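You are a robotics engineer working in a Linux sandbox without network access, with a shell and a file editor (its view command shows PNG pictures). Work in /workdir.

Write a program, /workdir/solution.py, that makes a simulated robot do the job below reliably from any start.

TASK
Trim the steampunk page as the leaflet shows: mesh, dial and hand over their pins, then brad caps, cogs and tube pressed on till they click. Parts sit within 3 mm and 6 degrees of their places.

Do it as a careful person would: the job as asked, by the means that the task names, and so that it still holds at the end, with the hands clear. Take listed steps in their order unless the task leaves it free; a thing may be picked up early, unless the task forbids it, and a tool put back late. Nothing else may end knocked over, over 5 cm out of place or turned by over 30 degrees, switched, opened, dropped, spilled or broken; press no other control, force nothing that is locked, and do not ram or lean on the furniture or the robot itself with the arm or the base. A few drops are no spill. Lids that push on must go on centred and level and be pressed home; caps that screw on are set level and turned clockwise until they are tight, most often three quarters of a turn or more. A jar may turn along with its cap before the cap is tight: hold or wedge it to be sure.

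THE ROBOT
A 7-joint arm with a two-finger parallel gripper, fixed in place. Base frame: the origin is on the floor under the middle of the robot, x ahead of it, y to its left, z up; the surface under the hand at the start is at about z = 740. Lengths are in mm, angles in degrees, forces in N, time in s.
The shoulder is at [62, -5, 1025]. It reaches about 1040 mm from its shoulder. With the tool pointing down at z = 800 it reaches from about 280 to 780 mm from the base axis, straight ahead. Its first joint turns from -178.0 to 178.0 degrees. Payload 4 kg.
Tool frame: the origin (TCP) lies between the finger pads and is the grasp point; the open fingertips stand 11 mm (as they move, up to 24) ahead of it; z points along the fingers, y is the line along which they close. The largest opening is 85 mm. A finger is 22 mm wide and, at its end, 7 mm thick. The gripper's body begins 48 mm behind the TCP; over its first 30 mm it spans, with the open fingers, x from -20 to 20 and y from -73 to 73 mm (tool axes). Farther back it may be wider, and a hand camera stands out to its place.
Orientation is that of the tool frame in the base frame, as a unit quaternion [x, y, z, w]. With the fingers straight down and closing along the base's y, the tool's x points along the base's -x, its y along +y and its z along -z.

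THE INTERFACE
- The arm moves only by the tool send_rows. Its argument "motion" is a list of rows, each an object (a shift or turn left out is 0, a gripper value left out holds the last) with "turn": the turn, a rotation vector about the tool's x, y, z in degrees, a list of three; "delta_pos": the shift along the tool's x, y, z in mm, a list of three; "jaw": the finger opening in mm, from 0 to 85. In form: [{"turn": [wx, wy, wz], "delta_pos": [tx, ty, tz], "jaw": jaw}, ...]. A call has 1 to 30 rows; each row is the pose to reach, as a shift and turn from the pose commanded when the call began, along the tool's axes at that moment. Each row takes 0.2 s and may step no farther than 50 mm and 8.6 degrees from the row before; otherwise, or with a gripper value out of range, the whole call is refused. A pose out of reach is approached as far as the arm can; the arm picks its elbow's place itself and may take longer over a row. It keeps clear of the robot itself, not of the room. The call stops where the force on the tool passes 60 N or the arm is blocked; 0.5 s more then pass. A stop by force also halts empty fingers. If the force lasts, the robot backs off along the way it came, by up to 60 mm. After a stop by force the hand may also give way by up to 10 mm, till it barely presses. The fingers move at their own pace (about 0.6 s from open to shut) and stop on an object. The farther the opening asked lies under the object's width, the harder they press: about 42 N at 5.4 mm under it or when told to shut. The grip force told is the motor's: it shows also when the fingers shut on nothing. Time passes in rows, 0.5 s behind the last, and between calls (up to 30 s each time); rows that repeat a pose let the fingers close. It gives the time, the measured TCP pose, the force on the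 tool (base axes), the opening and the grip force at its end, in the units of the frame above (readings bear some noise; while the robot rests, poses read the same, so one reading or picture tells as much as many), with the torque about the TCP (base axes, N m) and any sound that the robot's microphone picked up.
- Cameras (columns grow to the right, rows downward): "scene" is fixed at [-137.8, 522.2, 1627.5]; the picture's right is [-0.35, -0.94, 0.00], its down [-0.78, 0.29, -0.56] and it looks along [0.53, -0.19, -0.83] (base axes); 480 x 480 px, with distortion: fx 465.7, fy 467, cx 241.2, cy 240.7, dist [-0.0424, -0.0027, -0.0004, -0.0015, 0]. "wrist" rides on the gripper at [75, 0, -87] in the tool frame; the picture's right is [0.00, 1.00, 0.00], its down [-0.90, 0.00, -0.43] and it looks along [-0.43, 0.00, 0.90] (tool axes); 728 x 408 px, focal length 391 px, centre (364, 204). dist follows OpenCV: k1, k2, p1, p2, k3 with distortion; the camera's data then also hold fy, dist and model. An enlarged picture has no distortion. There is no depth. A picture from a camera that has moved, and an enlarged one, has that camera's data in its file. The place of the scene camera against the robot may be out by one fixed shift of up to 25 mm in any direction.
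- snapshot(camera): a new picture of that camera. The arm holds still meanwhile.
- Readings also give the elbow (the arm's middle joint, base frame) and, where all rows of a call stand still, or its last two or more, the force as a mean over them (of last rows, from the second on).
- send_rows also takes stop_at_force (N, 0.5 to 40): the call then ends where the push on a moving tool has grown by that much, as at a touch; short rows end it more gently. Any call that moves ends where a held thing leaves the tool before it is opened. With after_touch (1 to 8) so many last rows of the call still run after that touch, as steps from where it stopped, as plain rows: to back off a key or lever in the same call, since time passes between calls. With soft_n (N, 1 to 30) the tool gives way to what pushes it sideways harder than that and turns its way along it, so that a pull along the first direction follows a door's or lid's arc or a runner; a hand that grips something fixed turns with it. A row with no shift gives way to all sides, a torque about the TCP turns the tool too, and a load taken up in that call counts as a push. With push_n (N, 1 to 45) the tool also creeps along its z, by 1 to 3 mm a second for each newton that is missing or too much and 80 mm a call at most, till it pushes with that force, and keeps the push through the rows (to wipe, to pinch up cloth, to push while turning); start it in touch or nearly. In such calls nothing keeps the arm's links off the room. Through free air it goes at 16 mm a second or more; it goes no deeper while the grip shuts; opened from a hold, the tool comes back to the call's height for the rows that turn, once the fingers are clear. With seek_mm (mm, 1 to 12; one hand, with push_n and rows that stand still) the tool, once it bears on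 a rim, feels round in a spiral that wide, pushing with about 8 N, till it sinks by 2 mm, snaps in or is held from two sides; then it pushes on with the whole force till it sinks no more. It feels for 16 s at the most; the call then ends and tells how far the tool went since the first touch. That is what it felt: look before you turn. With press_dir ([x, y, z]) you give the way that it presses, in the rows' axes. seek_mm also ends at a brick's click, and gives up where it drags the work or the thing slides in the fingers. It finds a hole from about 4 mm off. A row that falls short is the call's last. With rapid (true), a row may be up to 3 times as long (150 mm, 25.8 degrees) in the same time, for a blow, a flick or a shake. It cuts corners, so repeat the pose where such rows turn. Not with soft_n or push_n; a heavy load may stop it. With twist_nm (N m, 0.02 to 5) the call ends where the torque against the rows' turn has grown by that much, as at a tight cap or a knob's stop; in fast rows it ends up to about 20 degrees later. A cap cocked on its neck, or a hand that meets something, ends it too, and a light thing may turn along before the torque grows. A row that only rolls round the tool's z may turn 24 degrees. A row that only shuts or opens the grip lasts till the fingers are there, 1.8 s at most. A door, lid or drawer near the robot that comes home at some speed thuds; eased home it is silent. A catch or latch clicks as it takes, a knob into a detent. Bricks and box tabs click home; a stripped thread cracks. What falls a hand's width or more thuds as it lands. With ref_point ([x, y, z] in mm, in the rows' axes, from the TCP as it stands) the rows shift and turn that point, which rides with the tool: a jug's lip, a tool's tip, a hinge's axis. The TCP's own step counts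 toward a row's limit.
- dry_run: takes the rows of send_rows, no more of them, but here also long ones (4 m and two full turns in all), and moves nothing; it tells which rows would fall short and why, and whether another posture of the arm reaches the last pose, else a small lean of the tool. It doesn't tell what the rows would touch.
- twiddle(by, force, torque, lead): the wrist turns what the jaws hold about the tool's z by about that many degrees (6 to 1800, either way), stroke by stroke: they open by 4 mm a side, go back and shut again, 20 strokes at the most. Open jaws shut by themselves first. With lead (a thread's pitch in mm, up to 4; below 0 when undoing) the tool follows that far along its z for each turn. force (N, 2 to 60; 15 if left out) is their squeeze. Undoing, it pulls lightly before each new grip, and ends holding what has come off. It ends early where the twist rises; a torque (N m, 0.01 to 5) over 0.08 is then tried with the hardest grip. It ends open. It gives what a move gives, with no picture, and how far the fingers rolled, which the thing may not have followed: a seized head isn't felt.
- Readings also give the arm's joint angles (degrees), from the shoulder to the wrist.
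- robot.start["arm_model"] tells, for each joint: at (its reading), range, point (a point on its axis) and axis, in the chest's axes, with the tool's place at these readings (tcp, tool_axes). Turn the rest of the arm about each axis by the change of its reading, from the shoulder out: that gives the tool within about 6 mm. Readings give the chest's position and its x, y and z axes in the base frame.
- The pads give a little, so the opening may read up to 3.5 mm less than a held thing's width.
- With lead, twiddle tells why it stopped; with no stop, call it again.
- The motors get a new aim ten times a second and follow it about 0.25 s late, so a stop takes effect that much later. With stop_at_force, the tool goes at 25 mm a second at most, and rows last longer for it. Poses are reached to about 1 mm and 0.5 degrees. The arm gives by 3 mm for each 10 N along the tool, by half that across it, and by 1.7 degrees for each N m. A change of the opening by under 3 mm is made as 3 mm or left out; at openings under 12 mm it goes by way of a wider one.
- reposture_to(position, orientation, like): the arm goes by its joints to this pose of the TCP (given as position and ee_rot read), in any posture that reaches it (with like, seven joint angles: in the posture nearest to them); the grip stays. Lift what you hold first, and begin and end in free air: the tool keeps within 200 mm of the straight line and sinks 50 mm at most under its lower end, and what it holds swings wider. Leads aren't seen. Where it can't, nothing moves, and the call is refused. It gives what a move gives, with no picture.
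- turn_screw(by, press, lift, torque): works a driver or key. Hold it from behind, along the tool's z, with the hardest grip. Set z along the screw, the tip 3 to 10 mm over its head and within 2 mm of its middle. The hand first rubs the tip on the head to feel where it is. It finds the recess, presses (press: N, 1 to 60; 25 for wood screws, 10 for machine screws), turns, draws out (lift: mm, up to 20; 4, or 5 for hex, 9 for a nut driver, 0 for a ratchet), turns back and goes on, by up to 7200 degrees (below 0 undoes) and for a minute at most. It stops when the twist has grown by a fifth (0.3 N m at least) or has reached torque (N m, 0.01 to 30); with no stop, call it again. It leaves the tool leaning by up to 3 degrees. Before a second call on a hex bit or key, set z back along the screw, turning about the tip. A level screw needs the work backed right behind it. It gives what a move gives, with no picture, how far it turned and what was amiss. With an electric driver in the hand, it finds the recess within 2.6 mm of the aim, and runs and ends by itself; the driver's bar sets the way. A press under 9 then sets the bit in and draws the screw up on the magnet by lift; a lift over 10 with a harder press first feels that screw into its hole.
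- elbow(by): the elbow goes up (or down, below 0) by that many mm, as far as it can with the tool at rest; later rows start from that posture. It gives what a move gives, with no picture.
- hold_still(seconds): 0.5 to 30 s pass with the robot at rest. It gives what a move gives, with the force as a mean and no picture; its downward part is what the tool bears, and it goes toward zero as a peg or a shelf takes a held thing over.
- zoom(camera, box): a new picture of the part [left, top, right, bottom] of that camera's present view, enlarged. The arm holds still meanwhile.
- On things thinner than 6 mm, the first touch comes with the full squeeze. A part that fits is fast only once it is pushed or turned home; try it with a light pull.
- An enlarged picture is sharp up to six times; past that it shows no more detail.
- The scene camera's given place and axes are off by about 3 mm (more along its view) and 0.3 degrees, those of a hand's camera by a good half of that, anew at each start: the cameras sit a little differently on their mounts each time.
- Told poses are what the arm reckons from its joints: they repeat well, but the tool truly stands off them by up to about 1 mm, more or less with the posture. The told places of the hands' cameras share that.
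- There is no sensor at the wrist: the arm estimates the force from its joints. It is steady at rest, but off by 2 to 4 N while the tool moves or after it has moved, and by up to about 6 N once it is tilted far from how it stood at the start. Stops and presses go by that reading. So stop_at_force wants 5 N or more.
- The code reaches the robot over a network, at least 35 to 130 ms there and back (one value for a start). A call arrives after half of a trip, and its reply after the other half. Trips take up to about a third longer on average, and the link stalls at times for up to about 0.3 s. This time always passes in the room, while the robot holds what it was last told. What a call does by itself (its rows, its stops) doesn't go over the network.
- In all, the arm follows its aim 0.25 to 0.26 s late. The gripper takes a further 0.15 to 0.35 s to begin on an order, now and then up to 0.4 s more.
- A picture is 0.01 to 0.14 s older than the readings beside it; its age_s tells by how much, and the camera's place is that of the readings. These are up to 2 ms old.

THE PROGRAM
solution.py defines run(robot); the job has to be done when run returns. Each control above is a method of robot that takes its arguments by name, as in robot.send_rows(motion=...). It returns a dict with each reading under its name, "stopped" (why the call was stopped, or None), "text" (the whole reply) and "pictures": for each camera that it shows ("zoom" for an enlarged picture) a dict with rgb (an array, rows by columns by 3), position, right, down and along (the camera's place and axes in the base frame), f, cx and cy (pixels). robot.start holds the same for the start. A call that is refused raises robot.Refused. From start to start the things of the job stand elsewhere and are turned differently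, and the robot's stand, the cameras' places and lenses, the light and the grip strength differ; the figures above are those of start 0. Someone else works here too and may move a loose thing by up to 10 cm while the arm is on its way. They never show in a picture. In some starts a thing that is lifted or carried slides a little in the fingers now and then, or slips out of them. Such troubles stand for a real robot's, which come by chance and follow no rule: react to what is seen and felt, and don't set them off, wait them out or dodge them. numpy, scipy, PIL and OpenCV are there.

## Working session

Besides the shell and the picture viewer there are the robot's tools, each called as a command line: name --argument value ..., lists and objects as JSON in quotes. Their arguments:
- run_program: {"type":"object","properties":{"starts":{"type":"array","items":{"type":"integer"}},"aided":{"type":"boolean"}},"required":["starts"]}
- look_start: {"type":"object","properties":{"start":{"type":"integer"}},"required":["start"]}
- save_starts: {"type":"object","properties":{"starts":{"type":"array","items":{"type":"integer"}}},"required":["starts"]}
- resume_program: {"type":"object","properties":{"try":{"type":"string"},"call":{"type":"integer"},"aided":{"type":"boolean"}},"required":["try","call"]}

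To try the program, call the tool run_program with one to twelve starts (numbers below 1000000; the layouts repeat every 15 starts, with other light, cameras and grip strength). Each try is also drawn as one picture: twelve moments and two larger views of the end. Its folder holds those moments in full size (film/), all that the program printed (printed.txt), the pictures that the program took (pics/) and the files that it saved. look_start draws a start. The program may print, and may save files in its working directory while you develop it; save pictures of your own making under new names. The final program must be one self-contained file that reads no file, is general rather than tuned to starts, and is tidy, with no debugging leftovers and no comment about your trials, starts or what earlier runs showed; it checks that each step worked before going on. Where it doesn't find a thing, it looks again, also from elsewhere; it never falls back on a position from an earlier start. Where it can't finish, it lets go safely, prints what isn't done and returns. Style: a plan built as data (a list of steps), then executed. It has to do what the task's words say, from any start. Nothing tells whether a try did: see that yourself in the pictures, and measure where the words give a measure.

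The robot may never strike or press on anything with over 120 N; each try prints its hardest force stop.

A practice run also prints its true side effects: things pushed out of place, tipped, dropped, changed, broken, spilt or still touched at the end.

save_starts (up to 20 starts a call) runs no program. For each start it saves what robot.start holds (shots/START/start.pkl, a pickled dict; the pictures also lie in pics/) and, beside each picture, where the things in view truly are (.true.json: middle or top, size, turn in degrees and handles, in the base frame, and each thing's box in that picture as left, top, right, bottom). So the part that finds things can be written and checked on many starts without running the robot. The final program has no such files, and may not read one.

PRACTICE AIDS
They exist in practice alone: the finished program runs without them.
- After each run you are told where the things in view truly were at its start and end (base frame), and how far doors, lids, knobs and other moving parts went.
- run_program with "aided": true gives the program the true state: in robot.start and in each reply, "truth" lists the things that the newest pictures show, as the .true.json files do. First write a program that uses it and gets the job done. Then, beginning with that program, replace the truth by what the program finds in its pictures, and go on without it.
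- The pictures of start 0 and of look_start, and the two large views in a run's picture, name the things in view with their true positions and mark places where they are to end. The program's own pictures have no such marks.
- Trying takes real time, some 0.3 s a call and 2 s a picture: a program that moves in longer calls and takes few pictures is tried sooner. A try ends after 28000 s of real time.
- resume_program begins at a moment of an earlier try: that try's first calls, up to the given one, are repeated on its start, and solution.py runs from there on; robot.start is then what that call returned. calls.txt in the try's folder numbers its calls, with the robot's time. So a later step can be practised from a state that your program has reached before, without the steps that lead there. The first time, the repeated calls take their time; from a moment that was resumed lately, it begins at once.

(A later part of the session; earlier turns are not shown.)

```bash
cd /workdir; ls; wc -l src/*.py dev/*.py; cat src/a_geo.py src/b_vis.py
```

```text
build.py
dev
pics
runs
shots
solution.py
src
start0
  120 src/a_geo.py
  285 src/b_vis.py
  144 src/c_models.py
   69 src/d_kin.py
   89 src/e_arm.py
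  160 src/f_ground.py
  100 src/g_job.py
   55 dev/arm0.py
   24 dev/ba.py
   52 dev/base.py
   39 dev/collect.py
   23 dev/head.py
   31 dev/hooks.py
   65 dev/kin.py
   57 dev/lib.py
   51 dev/lib2.py
   55 dev/models.py
    8 dev/mont.py
    4 dev/t1.py
    8 dev/t10.py
   18 dev/t11.py
   20 dev/t12.py
    7 dev/t2.py
    7 dev/t3.py
   14 dev/t4.py
    9 dev/t5.py
    7 dev/t6.py
   22 dev/t7.py
    9 dev/t8.py
   13 dev/t9.py
  239 dev/vis.py
 1804 total
"""Trims the steampunk page: finds page and parts by their edges, then fits the parts one by one.

Poses are 4 x 4 matrices in mm. The page's frame has its origin in the middle of its printed face,
x to the right, y towards its top and z up. A part's frame has its origin at the foot of its bore.
"""
import itertools
import math
from dataclasses import dataclass

import cv2
import numpy as np
from numpy.linalg import inv, norm
from scipy import ndimage
from scipy.optimize import least_squares
from scipy.spatial.transform import Rotation as Rot


class Trouble(Exception):
    """A step did not work."""


# ---------------------------------------------------------------- geometry

def pose(R=np.eye(3), t=(0, 0, 0)):
    T = np.eye(4)
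    T[:3, :3], T[:3, 3] = R, t
    return T


def turn(axis, degrees):
    return Rot.from_euler(axis, degrees, degrees=True).as_matrix()


def shift(x=0, y=0, z=0):
    return pose(t=(x, y, z))


def nudge(x):
    """The pose for a shift (mm) and a rotation vector (degrees)."""
    return pose(Rot.from_rotvec(x[3:6], degrees=True).as_matrix(), x[:3])


def offset(A, B):
    """Shift and rotation vector from pose A to pose B, in A's axes."""
    D = inv(A) @ B
    return np.r_[D[:3, 3], Rot.from_matrix(D[:3, :3]).as_rotvec(degrees=True)]


def apply(T, points):
    return np.asarray(points, float) @ T[:3, :3].T + T[:3, 3]


def unit(v):
    return v / (norm(v, axis=-1, keepdims=True) + 1e-12)


def bearing(v):
    return math.degrees(math.atan2(v[1], v[0]))


def slant(v):
    """The angle between a unit vector and straight up."""
    return math.degrees(math.acos(max(-1.0, min(1.0, v[2]))))


def swing(a, b):
    """The least rotation that takes the unit vector a to b."""
    axis = np.cross(a, b)
    return Rot.from_rotvec(unit(axis) * math.atan2(norm(axis), a @ b)).as_matrix()


def down(yaw, tilt=0):
    """Fingers down, the hand camera looking towards yaw; tilt leans the fingers that way."""
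    return turn('z', yaw) @ turn('y', -tilt) @ np.diag([-1., 1., -1.])


def polar(radius, degrees):
    a = np.radians(degrees)
    return np.stack([radius * np.cos(a), radius * np.sin(a)], -1)


def circle(radius, centre=(0, 0)):
    return polar(radius, np.arange(0, 360, 5.0)) + centre


def box(width, depth, centre=(0, 0), corner=0.0):
    out = []
    for k, sign in enumerate([(1, 1), (-1, 1), (-1, -1), (1, -1)]):
        arc = polar(corner, 90 * k + np.linspace(0, 90, 5 if corner else 1))
        out.append(arc + np.array(sign) * (width / 2 - corner, depth / 2 - corner))
    return np.vstack(out) + centre


def spin(outline, degrees, centre=(0, 0)):
    return outline @ turn('z', degrees)[:2, :2].T + centre


def gear(teeth, tip, root, phase=0.26, wider=0.0):
    at = (np.arange(teeth)[:, None] + phase + np.array([-.26, -.12, .12, .26, .5])) * 360 / teeth
    at += np.degrees(wider / tip) * np.array([-1, -1, 1, 1, 0])
    return polar(np.array([root, tip, tip, root, root]), at).reshape(-1, 2)


def windows(spokes, inner, outer, width):
    out = []
    for k in range(spokes):
        arcs = []
        for r in (outer, inner):
            gap = np.degrees(np.arcsin(width / 2 / r))
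            arcs.append(polar(r, k * 360 / spokes + np.linspace(gap, 360 / spokes - gap, 9)))
        out.append(np.vstack([arcs[0], arcs[1][::-1]]))
    return out


def skin(low, high, step):
    """Points on the faces of a box."""
    grid = np.stack(np.meshgrid(*[np.linspace(a, b, math.ceil((b - a) / step) + 1) for a, b in zip(low, high)]), -1).reshape(-1, 3)
    return grid[(np.isclose(grid, low) | np.isclose(grid, high)).any(1)]


# ---------------------------------------------------------------- seeing

class Shape:
    """A rigid thing as the edges that a camera may see and the space that it fills."""
    CELL = 0.25

    def __init__(self, step):
        self.step = step
        self.marks = np.zeros((0, 7))
        self.barrels, self.slabs, self.cells = [], [], None
        self.middle, self.sketches = np.zeros(3), {}
        self.colour, self.spots = None, None

    def line(self, outline, z, shade=0, closed=True):
        """An edge at the height z; shade is 1 where its inside is darker, -1 where lighter."""
        p = np.vstack([outline, outline[:1]]) if closed else np.asarray(outline, float)
        run = np.r_[0, np.cumsum(norm(np.diff(p, axis=0), axis=1))]
        n = max(1, round(run[-1] / self.step))
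        s = (np.arange(n) + .5) * run[-1] / n
        before, here, after = (np.c_[np.interp(s + d, run, p[:, 0]), np.interp(s + d, run, p[:, 1]), np.full(n, z)]
                               for d in (-.25, 0, .25))
        straight = norm(after - before, axis=1) > 0.48
        self.marks = np.vstack([self.marks, np.c_[here, unit(after - before), np.full(n, shade)][straight]])
        return self

    def plate(self, outlines, z0, z1):
        """A flat piece: its outer outline, then those of its holes."""
        for o in outlines:
            self.line(o, z0).line(o, z1)
        self.slabs.append((outlines, z0, z1))
        return self

    def lathe(self, profile, rings=(), bore=0.0, centre=(0, 0)):
        """A round piece from (radius, height) pairs; rings are the pairs that show as edges."""
        for (r0, z0), (r1, z1) in zip(profile, profile[1:]):
            if r0 == r1:
                self.barrels.append((np.array(centre, float), r0, z0, z1))
            cuts = np.linspace(0, 1, 2 if r0 == r1 else 6)
            for a, b in zip(cuts, cuts[1:]):
                rim = circle(min(r0 + (r1 - r0) * a, r0 + (r1 - r0) * b), centre)
                self.slabs.append(([rim] + ([circle(bore, centre)] if bore else []), z0 + (z1 - z0) * a, z0 + (z1 - z0) * b))
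        for r, z in rings:
            self.line(circle(r, centre), z)
        return self

    def fill(self):
        corners = np.vstack([np.c_[o[0], np.full(len(o[0]), z)] for o, z0, z1 in self.slabs for z in (z0, z1)])
        self.low, self.high = corners.min(0), corners.max(0)
        self.middle = (self.low + self.high) / 2
        self.radius = norm(corners - self.middle, axis=1).max()
        self.origin = self.low - 2 * self.CELL
        nx, ny, nz = np.ceil((self.high - self.origin) / self.CELL).astype(int) + 3
        self.cells = np.zeros((nz, ny, nx), bool)
        heights = self.origin[2] + np.arange(nz) * self.CELL
        for outlines, z0, z1 in self.slabs:
            mask = np.zeros((ny, nx), np.uint8)
            cv2.fillPoly(mask, [np.round((o - self.origin[:2]) / self.CELL * 16).astype(np.int32) for o in outlines], 1, shift=4)
            self.cells[(heights >= z0 - 1e-6) & (heights <= z1 + 1e-6)] |= mask > 0
        self.cells = ndimage.binary_erosion(self.cells)
        return self

    def paint(self, colour, z0, z1, radius=99.0):
        """Names the colour that the thing has between two heights."""
        p = np.random.default_rng(0).uniform(self.low, self.high, (5000, 3))
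        self.colour = colour
        self.spots = p[self.inside(p) & (p[:, 2] > z0) & (p[:, 2] < z1) & (norm(p[:, :2], axis=1) < radius)][:40]
        return self

    def inside(self, p):
        i = np.clip(np.round((p - self.origin) / self.CELL).astype(int), 0, np.array(self.cells.shape[::-1]) - 1)
        return self.cells[i[..., 2], i[..., 1], i[..., 0]]

    def edges(self, eye):
        """The edge marks (point, direction, shade) that show from the eye, in the thing's frame."""
        marks = [self.marks]
        for centre, r, z0, z1 in self.barrels:
            d = eye[:2] - centre
            if np.hypot(*d) > 3 * r:
                for side in (-1, 1):
                    x, y = centre + polar(r, np.degrees(math.atan2(d[1], d[0]) + side * math.acos(r / np.hypot(*d))))
                    marks += [[x, y, z, 0, 0, 1, 0] for z in np.arange(z0 + self.step / 2, z1, self.step)]
        marks = np.vstack(marks)
        if self.cells is not None:
            marks = marks[~self.inside(marks[:, None, :3] + unit(eye - marks[:, :3])[:, None] * SIGHT[:, None]).any(1)]
        return marks

    def sketch(self, eye):
        """A sample of the edge marks that show from about that direction."""
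        key = tuple(np.round(4 * unit(eye - self.middle)))
        if key not in self.sketches:
            self.sketches[key] = np.random.default_rng(0).permutation(self.edges(self.middle + 200 * unit(np.array(key))))[:160]
        return self.sketches[key]


SIGHT = np.r_[0.4:3:0.4, 3:20:1.0]  # steps along a line of sight
COLOUR = 0.3  # the weight of colour beside edges


class View:
    """A picture and the pose of its camera."""

    def __init__(self, pic, mount=np.eye(4), wood=(205, 160, 108)):
        self.rgb, self.wood = np.ascontiguousarray(pic['rgb']), np.array(wood)
        self.told = pose(Rot.from_matrix(np.array([pic['right'], pic['down'], pic['along']]).T).as_matrix(), pic['position'])
        self.T = self.told @ mount
        self.f = np.array([pic['f'], pic.get('fy', pic['f'])], float)
        self.c = np.array([pic['cx'], pic['cy']], float) - 0.5
        self.size = np.array(self.rgb.shape[1::-1])
        if np.any(pic.get('dist', 0)):
            K = np.array([[self.f[0], 0, self.c[0]], [0, self.f[1], self.c[1]], [0, 0, 1]])
            self.rgb = cv2.undistort(self.rgb, K, np.array(pic['dist'], float))
        self.blocked = np.zeros(self.rgb.shape[:2], np.uint8)
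        self.blurs = {}
        self.tool, self.gap = None, 0

    def project(self, points, T=None):
        T = self.T if T is None else T
        d = (np.asarray(points, float) - T[:3, 3]) @ T[:3, :3]
        return self.c + self.f * d[..., :2] / np.maximum(d[..., 2:], 1)

    def cast(self, uv, z):
        """Where the pixels' rays meet the level z."""
        uv = np.asarray(uv, float)
        d = np.concatenate([(uv - self.c) / self.f, np.ones(uv.shape[:-1] + (1,))], -1) @ self.T[:3, :3].T
        return self.T[:3, 3] + d * (z - self.T[2, 3]) / np.minimum(d[..., 2:], -1e-3)

    def scale(self, point):
        """Pixels per mm at the point."""
        return self.f[0] / max(1, (point - self.T[:3, 3]) @ self.T[:3, 2])

    def shows(self, uv, margin=2):
        i = np.clip(np.round(uv).astype(int), 0, self.size - 1)
        return ((uv > margin) & (uv < self.size - 1 - margin)).all(-1) & (self.blocked[i[..., 1], i[..., 0]] == 0)

    def hide(self, points):
        """Leaves out the patch of the picture that the points span."""
        cv2.fillConvexPoly(self.blocked, cv2.convexHull(np.round(self.project(points)).astype(np.int32)), 1)

    def smooth(self, sigma):
        if sigma not in self.blurs:
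            self.blurs[sigma] = cv2.GaussianBlur(self.rgb.astype(np.float32), (0, 0), sigma)
        return self.blurs[sigma]

    def sample(self, uv, sigma=1.0):
        flat = np.asarray(uv, np.float32).reshape(len(uv), -1, 2)
        return cv2.remap(self.smooth(sigma), flat, None, cv2.INTER_LINEAR, borderMode=cv2.BORDER_REPLICATE).reshape(np.shape(uv)[:-1] + (3,))

    def tint(self, rgb, name):
        """How surely, 0 to 1, these colours are of the named sort; the board's wood is the reference."""
        r, g, b = np.moveaxis(np.log(rgb / self.wood + 0.08), -1, 0)
        return np.clip({'red': 4 * (r + b - 2 * g - 0.25), 'teal': 4 * (g - r - 0.35), 'grey': 7 * (b - r - 0.16),
                        'dark': np.maximum(7 * (b - r - 0.16), -4 * (r + 0.8))}[name], 0, 1)

    def outline(self, shape, T):
        """The shape's edge marks in view at the pose T, their pixels and their normals."""
        marks = shape.edges(apply(inv(T), self.T[:3, 3]))
        uv = self.project(apply(T, marks[:, :3]))
        along = unit(self.project(apply(T, marks[:, :3] + 0.1 * marks[:, 3:6])) - uv)
        ok = self.shows(uv)
        return marks[ok], uv[ok], along[ok, ::-1] * (1, -1)

    def match(self, shape, T, reach):
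        """For the shape's edge points the picture's edges within reach (pixels) and their weights."""
        marks, uv, normal = self.outline(shape, T)
        points = marks[:, :3]
        if not len(points):
            return points, uv, normal, np.zeros(0)
        step = max(0.5, reach / 10)
        s = np.arange(-round(reach / step) - 2, round(reach / step) + 3) * step
        side = normal[:, ::-1] * (1, -1)
        line = uv[:, None] + s[:, None] * normal[:, None]
        sigma = 0.8 if reach < 6 else 1.5
        left, mid, right = (self.sample(line + k * sigma * side[:, None], sigma) for k in (-1, 0, 1))
        slope = ((left + mid + right)[:, 2:] - (left + mid + right)[:, :-2]) / (6 * step)
        across = norm(slope, axis=-1)
        along = norm(right - left, axis=-1)[:, 1:-1] / (2 * sigma)
        g, s = across[:, 1:-1], s[2:-2]
        peak = (g >= across[:, :-2]) & (g > across[:, 2:]) & (along[:, 1:-1] < 0.7 * g)
        peak &= slope[:, 1:-1].sum(-1) * marks[:, 6:] <= 0
        strength = g / (g + 4.0)
        k = np.argmax(peak * strength * np.exp(-0.7 * (s / reach) ** 2), 1)
        n = np.arange(len(k))
        a, b, c = across[n, k], across[n, k + 1], across[n, k + 2]
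        shift = s[k] + step * np.clip(0.5 * (a - c) / np.minimum(a - 2 * b + c, -1e-6), -1, 1)
        return points, uv + shift[:, None] * normal, normal, peak[n, k] * strength[n, k] ** 2


def fit(shape, views, T, reach=3.0, prior=None, spread=None):
    """The pose near T at which the shape's edges lie on those in the views. reach is how far off
    T may be (mm); spread says how far (mm, degrees, in the thing's axes) it may differ from prior."""
    prior = T if prior is None else prior
    stiff = 1 / np.array((20, 20, 20, 40, 40, 40) if spread is None else spread, float)
    for mm in [r for r in (6, 4, 2.5, 1.6, 1.0, 0.6) if r <= reach] + [0.4, 0.25]:
        found = []
        for v in views:
            px = max(1.5, mm * v.scale(T[:3, 3]))
            found.append((v, px) + v.match(shape, T, px))
        for _ in range(3):
            H, b = np.diag(stiff ** 2), -stiff ** 2 * offset(prior, T)
            for v, px, points, target, normal, weight in found:
                if not len(points):
                    continue
                C = inv(v.T) @ T
                d = apply(C, points)
                miss = ((v.c + v.f * d[:, :2] / d[:, 2:] - target) * normal).sum(1)
                pull = normal * v.f / d[:, 2:]
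                g = np.c_[pull, -(pull * d[:, :2]).sum(1) / d[:, 2]] @ C[:3, :3]
                J = np.c_[g, np.radians(np.cross(points, g))]
                w = weight / (1 + (miss / (0.35 * px)) ** 2) ** 2 / (0.7 * px) ** 2
                H, b = H + J.T @ (J * w[:, None]), b - J.T @ (w * miss)
            T = T @ nudge(np.linalg.solve(H, b))
    return T


def agreement(shape, views, T):
    """The share of the shape's edges, 0 to 1, that the views show where the pose T puts them."""
    total = count = 0
    for v in views:
        px = max(1.2, 0.25 * v.scale(T[:3, 3]))
        points, target, normal, weight = v.match(shape, T, px)
        total, count = total + np.minimum(1, 2 * weight).sum(), count + len(points)
    return total / max(count, 0.15 * len(shape.marks))


class Chart:
    """A view redrawn from above round a point, as how clearly an edge of each direction shows."""
    BINS = 12

    def __init__(self, shape, view, centre, reach, cell):
        self.shape, self.eye, self.centre, self.cell = shape, view.T[:3, 3], centre, cell
        self.n, self.m = math.ceil(1.3 * shape.radius / cell), math.ceil(reach / cell)
        axis = np.arange(-2 * (self.n + self.m), 2 * (self.n + self.m) + 1) * cell / 2
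        uv = view.project(centre + np.stack(np.meshgrid(axis, axis, 0, indexing='ij'), -1)[:, :, 0])
        rgb = view.sample(uv, max(0.6, round(0.3 * cell * view.scale(centre), 1)))
        gx, gy = np.gradient(np.sqrt(rgb + 8), axis=(0, 1))
        xx, yy, xy = (gx * gx).sum(-1), (gy * gy).sum(-1), (gx * gy).sum(-1)
        weight = cv2.erode(view.shows(uv).astype(np.uint8), None) / (xx + yy + 0.015)
        a, b = (cv2.GaussianBlur(f * weight, (0, 0), 1.2)[::2, ::2] for f in (xx - yy, 2 * xy))
        layers = [-a * math.cos(t) - b * math.sin(t) for t in np.arange(self.BINS) * 2 * np.pi / self.BINS]
        if shape.colour:
            layers.append(view.tint(rgb[::2, ::2], shape.colour))
        self.patches = np.lib.stride_tricks.sliding_window_view(np.float32(layers), (2 * self.m + 1,) * 2, axis=(1, 2))

    def flatten(self, p):
        return (self.eye + (p - self.eye) * (self.centre[2] - self.eye[2]) / (p[:, 2:] - self.eye[2]) - self.centre)[:, :2]

    def gather(self, layer, p):
        i = np.clip(np.round(p / self.cell).astype(int) + self.n, 0, 2 * self.n)
        return self.patches[layer, i[:, 0], i[:, 1]].sum(0) / len(p)

    def best(self, R):
        """The best score of the shape in this attitude, and where its middle then seems to be."""
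        T = pose(R, self.centre - R @ self.shape.middle)
        marks = self.shape.sketch((self.eye - T[:3, 3]) @ R)
        p = self.flatten(apply(T, marks[:, :3]))
        d = self.flatten(apply(T, marks[:, :3] + marks[:, 3:6])) - p
        score = self.gather(np.round(np.arctan2(d[:, 1], d[:, 0]) / np.pi * self.BINS).astype(int) % self.BINS, p)
        if self.shape.colour:
            score += COLOUR * (self.gather(self.BINS, self.flatten(apply(T, self.shape.spots))) - 1)
        k = np.unravel_index(score.argmax(), score.shape)
        return score[k], self.centre + np.r_[np.array(k) - self.m, 0] * self.cell


def search(shape, views, centre, attitudes, reach, cell):
    """For each attitude the score and pose at which the shape suits the views best; best first."""
    charts, found = [Chart(shape, v, centre, reach, cell) for v in views], []
    for R in attitudes:
        scores, spots = zip(*(c.best(R) for c in charts))
        middle, apart = spots[0], 0
        if len(charts) > 1:
            across = [np.eye(3) - np.outer(ray, ray) for ray in (unit(s - c.eye) for s, c in zip(spots, charts))]
            middle = np.linalg.solve(sum(across), sum(A @ s for A, s in zip(across, spots)))
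            apart = norm(across[0] @ (middle - spots[0])) + max(0, abs(middle[2] - centre[2]) - 12)
        found.append((np.mean(scores) - 0.03 * apart, pose(R, middle - R @ shape.middle)))
    return sorted(found, key=lambda f: -f[0])


def merit(shape, views, T):
    """How well the views bear out the shape's edges and colour at the pose T."""
    if not shape.colour:
        return agreement(shape, views, T)
    tint = np.mean([v.tint(v.sample(v.project(apply(T, shape.spots))), shape.colour) for v in views])
    return agreement(shape, views, T) + COLOUR * (tint - 1)
```

```bash
cd /workdir; cat src/c_models.py src/d_kin.py
```

```text
# ---------------------------------------------------------------- the kit

def page_shape():
    s = Shape(1.5).line(box(187, 251), 0, -1)
    for centre, angle, nx, ny in (((-53.5, 97.45), -4, 6, 4), ((-8.5, -19.5), 7, 5, 4), ((-18.5, -100.5), -3, 7, 4)):
        s.line(spin(box(9 * nx + 1.6, 9 * ny + 1.6), angle, centre), 0, 1)
        for i in range(nx):
            for j in range(ny):
                s.line(spin(box(7.4, 7.4, (9 * i - 4.5 * (nx - 1), 9 * j - 4.5 * (ny - 1))), angle, centre), 0, -1)
    for centre, teeth, tip, root in (((50, -70), 18, 26, 22.6), ((16.4, -36.4), 13, 19, 15.6), ((44.7, -16.6), 9, 13, 10.5)):
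        s.line(gear(teeth, tip, root) + centre, 0, 1)
    for centre, teeth, tip, root in (((6.5, 107.5), 10, 14, 11.3), ((74.5, 20.5), 10, 13, 10.5), ((-71.5, -46.5), 12, 16, 12.8)):
        for side in (-1, 1):
            s.line(gear(teeth, tip + 0.3 * side, root + 0.3 * side, -0.26, 0.3 * side) + centre, 0, side)
    return s


def knob(s, foot, top):
    profile = [(6.8, foot), (6.8, top - 2.6), (4, top - .75), (0, top)]
    return s.lathe(profile, [(6.8, foot + .25), (6.9, top - 4.65), (6.65, top - 2.45)])


def cog_shape(teeth, tip, root, spokes=0, inner=0, outer=0, width=0):
    return knob(Shape(0.8).plate([gear(teeth, tip, root)] + windows(spokes, inner, outer, width), 0, 3), 3, 14).fill()


def cap_shape():
    return knob(Shape(0.6).line(circle(2.2), 0).line(circle(4), 11.25), 0, 12).fill().paint('grey', 8, 11, 4)


def hand_shape():
    arrow = np.array([(5, -2.2), (16, -1.25), (16, -3.65), (24.1, 0), (16, 3.65), (16, 1.25), (5, 2.2)])
    s = Shape(0.6).plate([arrow], 0, 2)
    return s.lathe([(6.2, 0), (6.2, 7.5), (5.7, 8)], [(6.2, 0), (6.2, 7.5), (2.55, 8)], 2.5).fill().paint('red', 0, 4)


def dial_shape():
    s = Shape(1.0).lathe([(27.5, 0), (27.5, 7), (26.5, 7.7)], [(27.5, 0), (27.5, 7)], 2.5)
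    s.line(circle(24.6), 7.7, -1).line(circle(2.5), 7.7, 1).line(circle(23.05), 7.7, 1).line(circle(22.65), 7.7, -1)
    for k in range(12):
        s.line(spin(box(8.45, 1.3, (18.6, 0)), 30 * k), 7.7, 1)
    return s.plate([circle(5.9, (0, 36)), circle(2.6, (0, 36))], 0, 4.5).plate([box(4, 4, (0, 28.8))], 0, 4.5).fill()


def mesh_shape():
    holes = [box(6.6, 6.6, (9 * i, 9 * j), 1.6) for i in range(-2, 3) for j in range(-4, 5)]
    return Shape(2.0).plate([box(47.4, 83.5)] + holes, 0, 2.4).fill()


def tube_shape():
    half = [(6.5, 21.6), (6.8, 21.6), (6.8, 28.5), (6.3, 29)]
    s = Shape(0.8).lathe([(r, -z) for r, z in half[::-1]] + half, [(6.55, -28.75), (6.8, -21.6), (6.8, 21.6), (6.55, 28.75)])
    return s.fill().paint('teal', -21, 21)


def spins(step, start=0, stop=360):
    return [pose(turn('z', a)) for a in np.arange(start, stop - 1e-6, step)]


@dataclass
class Pinch:
    """A way to take a part: the fingers close along x of each frame, on the points of contact."""
    width: float
    frames: list
    contact: np.ndarray
    length: float


def barrel(width, z0, z1, frames):
    return Pinch(width, frames, np.c_[np.zeros((16, 2)), np.linspace(z0, z1, 16)], z1 - z0)


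def faces(width, radius):
    disc = np.vstack([polar(r * radius, np.arange(0, 360, 30)) for r in (0.6, 0.9)])
    return Pinch(width, [pose(turn('y', 90), (0, 0, width / 2)), pose(turn('y', -90), (0, 0, width / 2))],
                 np.c_[disc, np.full(len(disc), width / 2)], 2 * radius)


@dataclass(eq=False)
class Kind:
    name: str
    shape: Shape
    count: int
    period: float  # the turn about z after which it looks the same; 0 if it is round
    lean: float  # how far it can tilt where it rests on an edge
    sign: tuple  # what gives it away in a survey: which map, over what radius, how full
    pinches: list
    twins: list = ()  # poses in which it looks nearly the same
    tumbled: list = ()  # other ways in which it can lie
    lies: bool = False  # its z axis is level when it rests
    squeeze: float = 6.0

    def __post_init__(self):
        self.same = spins(self.period or 10)
        if self.lies:
            self.same += [pose(turn('x', 180)) @ S for S in self.same]
        self.rest = turn('y', 90) if self.lies else np.eye(3)
        self.points = self.shape.marks[:, :3]

    def attitudes(self, rest, lean, slack=1.9):
        """The ways it may lie like that, tilted by up to lean, so close together that its rim moves by slack."""
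        step = min(15, math.degrees(slack / self.shape.radius))
        full = self.period if abs(rest[2, 2]) > 0.5 else 180 if self.lies else 360
        yaws = np.linspace(0, full, max(1, math.ceil(full / step)), endpoint=False)
        grid = np.arange(-(lean // (1.8 * step)), lean // (1.8 * step) + 1) * 1.8 * step
        tilts = [(a, b, 0) for a in grid for b in grid if math.hypot(a, b) <= lean + 1]
        return [R @ turn('z', yaw) @ rest for R in Rot.from_rotvec(tilts, degrees=True).as_matrix() for yaw in yaws]

    def upright(self, R):
        """The nearest attitude in which it rests on a flat top."""
        axis = unit(R[:, 2] * (1, 1, 0)) if self.lies else np.array([0, 0, 1.])
        return swing(R[:, 2], axis) @ R


def make_kinds():
    side, over = turn('x', 90), turn('x', 180)
    edge = Pinch(50, spins(180, 0, 180), np.c_[np.zeros(41), np.linspace(-40, 40, 41), np.full(41, 1.2)], 30)
    steps = [shift(x, y) for x in (-9, 0, 9) for y in (-9, 0, 9)]
    return {k.name: k for k in (
        Kind('mesh', mesh_shape(), 1, 180, 12, ('busy', 26, 0.85), [edge], steps, squeeze=3.5),
        Kind('dial', dial_shape(), 1, 360, 24, ('busy', 26, 0.6), [barrel(55, 0.3, 7, spins(10))], spins(30)),
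        Kind('large cog', cog_shape(18, 27, 23.55, 6, 8, 19.65, 3.3), 1, 60, 30, ('busy', 26, 0.75),
             [barrel(13.6, 3, 11.3, spins(10, 0, 60))], spins(20, 0, 60)),
        Kind('middle cog', cog_shape(13, 20, 16.55, 5, 8, 13.6, 2.6), 1, 360, 42, ('busy', 19, 0.75),
             [barrel(13.6, 3, 11.3, spins(10))], spins(360 / 13)),
        Kind('tube', tube_shape(), 1, 0, 28, ('teal', 22, 0.2), [barrel(13, -20, 20, spins(360))], lies=True),
        Kind('small cog', cog_shape(9, 14, 11.25).paint('dark', 0, 3), 1, 40, 55, ('dark', 11, 0.4),
             [barrel(13.6, 3, 11.3, spins(10, 0, 40))]),
        Kind('hand', hand_shape(), 1, 360, 45, ('red', 12, 0.12), [barrel(12.4, 0.3, 7.5, spins(10)), faces(8, 6)],
             tumbled=[side, side.T, over]),
        Kind('cap', cap_shape(), 3, 0, 45, ('grey', 6, 0.3), [barrel(13.6, 0.3, 9.3, spins(360))], tumbled=[side, over]))}


@dataclass(eq=False)
class Thing:
    kind: Kind
    T: np.ndarray
    placed: bool = False

    @property
    def middle(self):
        return apply(self.T, self.kind.shape.middle)


# ---------------------------------------------------------------- moving

class Kinematics:
    """The arm's geometry: where the tool is for given joints, and good joints for a pose."""

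    def __init__(self, start):
        m = start['arm_model']
        axes, origin = np.array(start['chest axes'], float).T, np.array(start['chest position'], float)
        self.q0 = np.radians(m['at'])
        self.limit = np.radians(m['range'])
        self.point = np.array(m['point']) @ axes.T + origin
        self.axis = np.array(m['axis']) @ axes.T
        self.axis /= norm(self.axis, axis=1)[:, None]
        self.tool = pose(Rot.from_quat(start['ee_rot']).as_matrix(), start['position'])

    def forward(self, q):
        """Tool pose, and the points and axes of the joints."""
        turns = Rot.from_rotvec(self.axis * (q - self.q0)[:, None]).as_matrix()
        R, t = np.eye(3), np.zeros(3)
        points, axes = np.empty((7, 3)), np.empty((7, 3))
        for i in range(7):
            points[i], axes[i] = R @ self.point[i] + t, R @ self.axis[i]
            R = R @ turns[i]
            t = points[i] - R @ self.point[i]
        return pose(R, t) @ self.tool, points, axes

    def solve(self, T, q, margin=4.0, tidy=0.0):
        """Joints near q for the pose T, or None. tidy pulls the elbow upright."""
        lo, hi = self.limit[:, 0] + np.radians(margin), self.limit[:, 1] - np.radians(margin)
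        lo[3] += np.radians(8)
        q = np.clip(q, lo, hi)
        for k in range(40):
            now, points, axes = self.forward(q)
            err = np.r_[(T[:3, 3] - now[:3, 3]) / 400, Rot.from_matrix(T[:3, :3] @ now[:3, :3].T).as_rotvec()]
            if np.abs(err).max() < 1e-3 and (k > 6 or not tidy):
                return q
            J = np.vstack([np.cross(axes, now[:3, 3] - points).T / 400, axes.T])
            pull = np.zeros(7)
            pull[2] = -tidy * q[2] * (k < 6)
            for _ in range(2):
                step = pull + J.T @ np.linalg.solve(J @ J.T + 1e-4 * np.eye(6), err - J @ pull)
                stuck = ((q <= lo) & (step < 0)) | ((q >= hi) & (step > 0))
                if not stuck.any():
                    break
                J[:, stuck], pull[stuck] = 0, 0
            q = np.clip(q + step * min(1, 0.5 / (np.abs(step).max() + 1e-9)), lo, hi)
        return None

    def posture(self, T):
        """The elbow-up joints for the pose T, or None."""
        wrist = T[:3, 3] - T[:3, 2] * norm(self.tool[:3, 3] - self.point[5]) - self.point[0]
        q = np.radians([np.degrees(np.arctan2(wrist[1], wrist[0])), 35, 0, 85, 0, 60, 0])
        now = self.forward(q)[0]
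        best = None
        rel = now[:3, :3].T @ T[:3, :3]
        roll = np.arctan2(rel[1, 0] - rel[0, 1], rel[0, 0] + rel[1, 1]) * np.sign(self.axis[6] @ self.tool[:3, 2])
        for r in [roll] + ([-np.sign(roll) * 3.0] if abs(roll) > 2.2 else []):
            q[6] = r
            found = self.solve(T, q.copy(), tidy=1.0)
            if found is not None and (best is None or self.strain(found) < self.strain(best)):
                best = found
        return best

    def strain(self, q):
        """How awkward a posture is: elbow swung out, joints near their ends."""
        room = np.degrees(np.minimum(q - self.limit[:, 0], self.limit[:, 1] - q))
        return abs(np.degrees(q[2])) / 30 + np.sum(np.maximum(0, 1 - room / 25) ** 2) * 2
```

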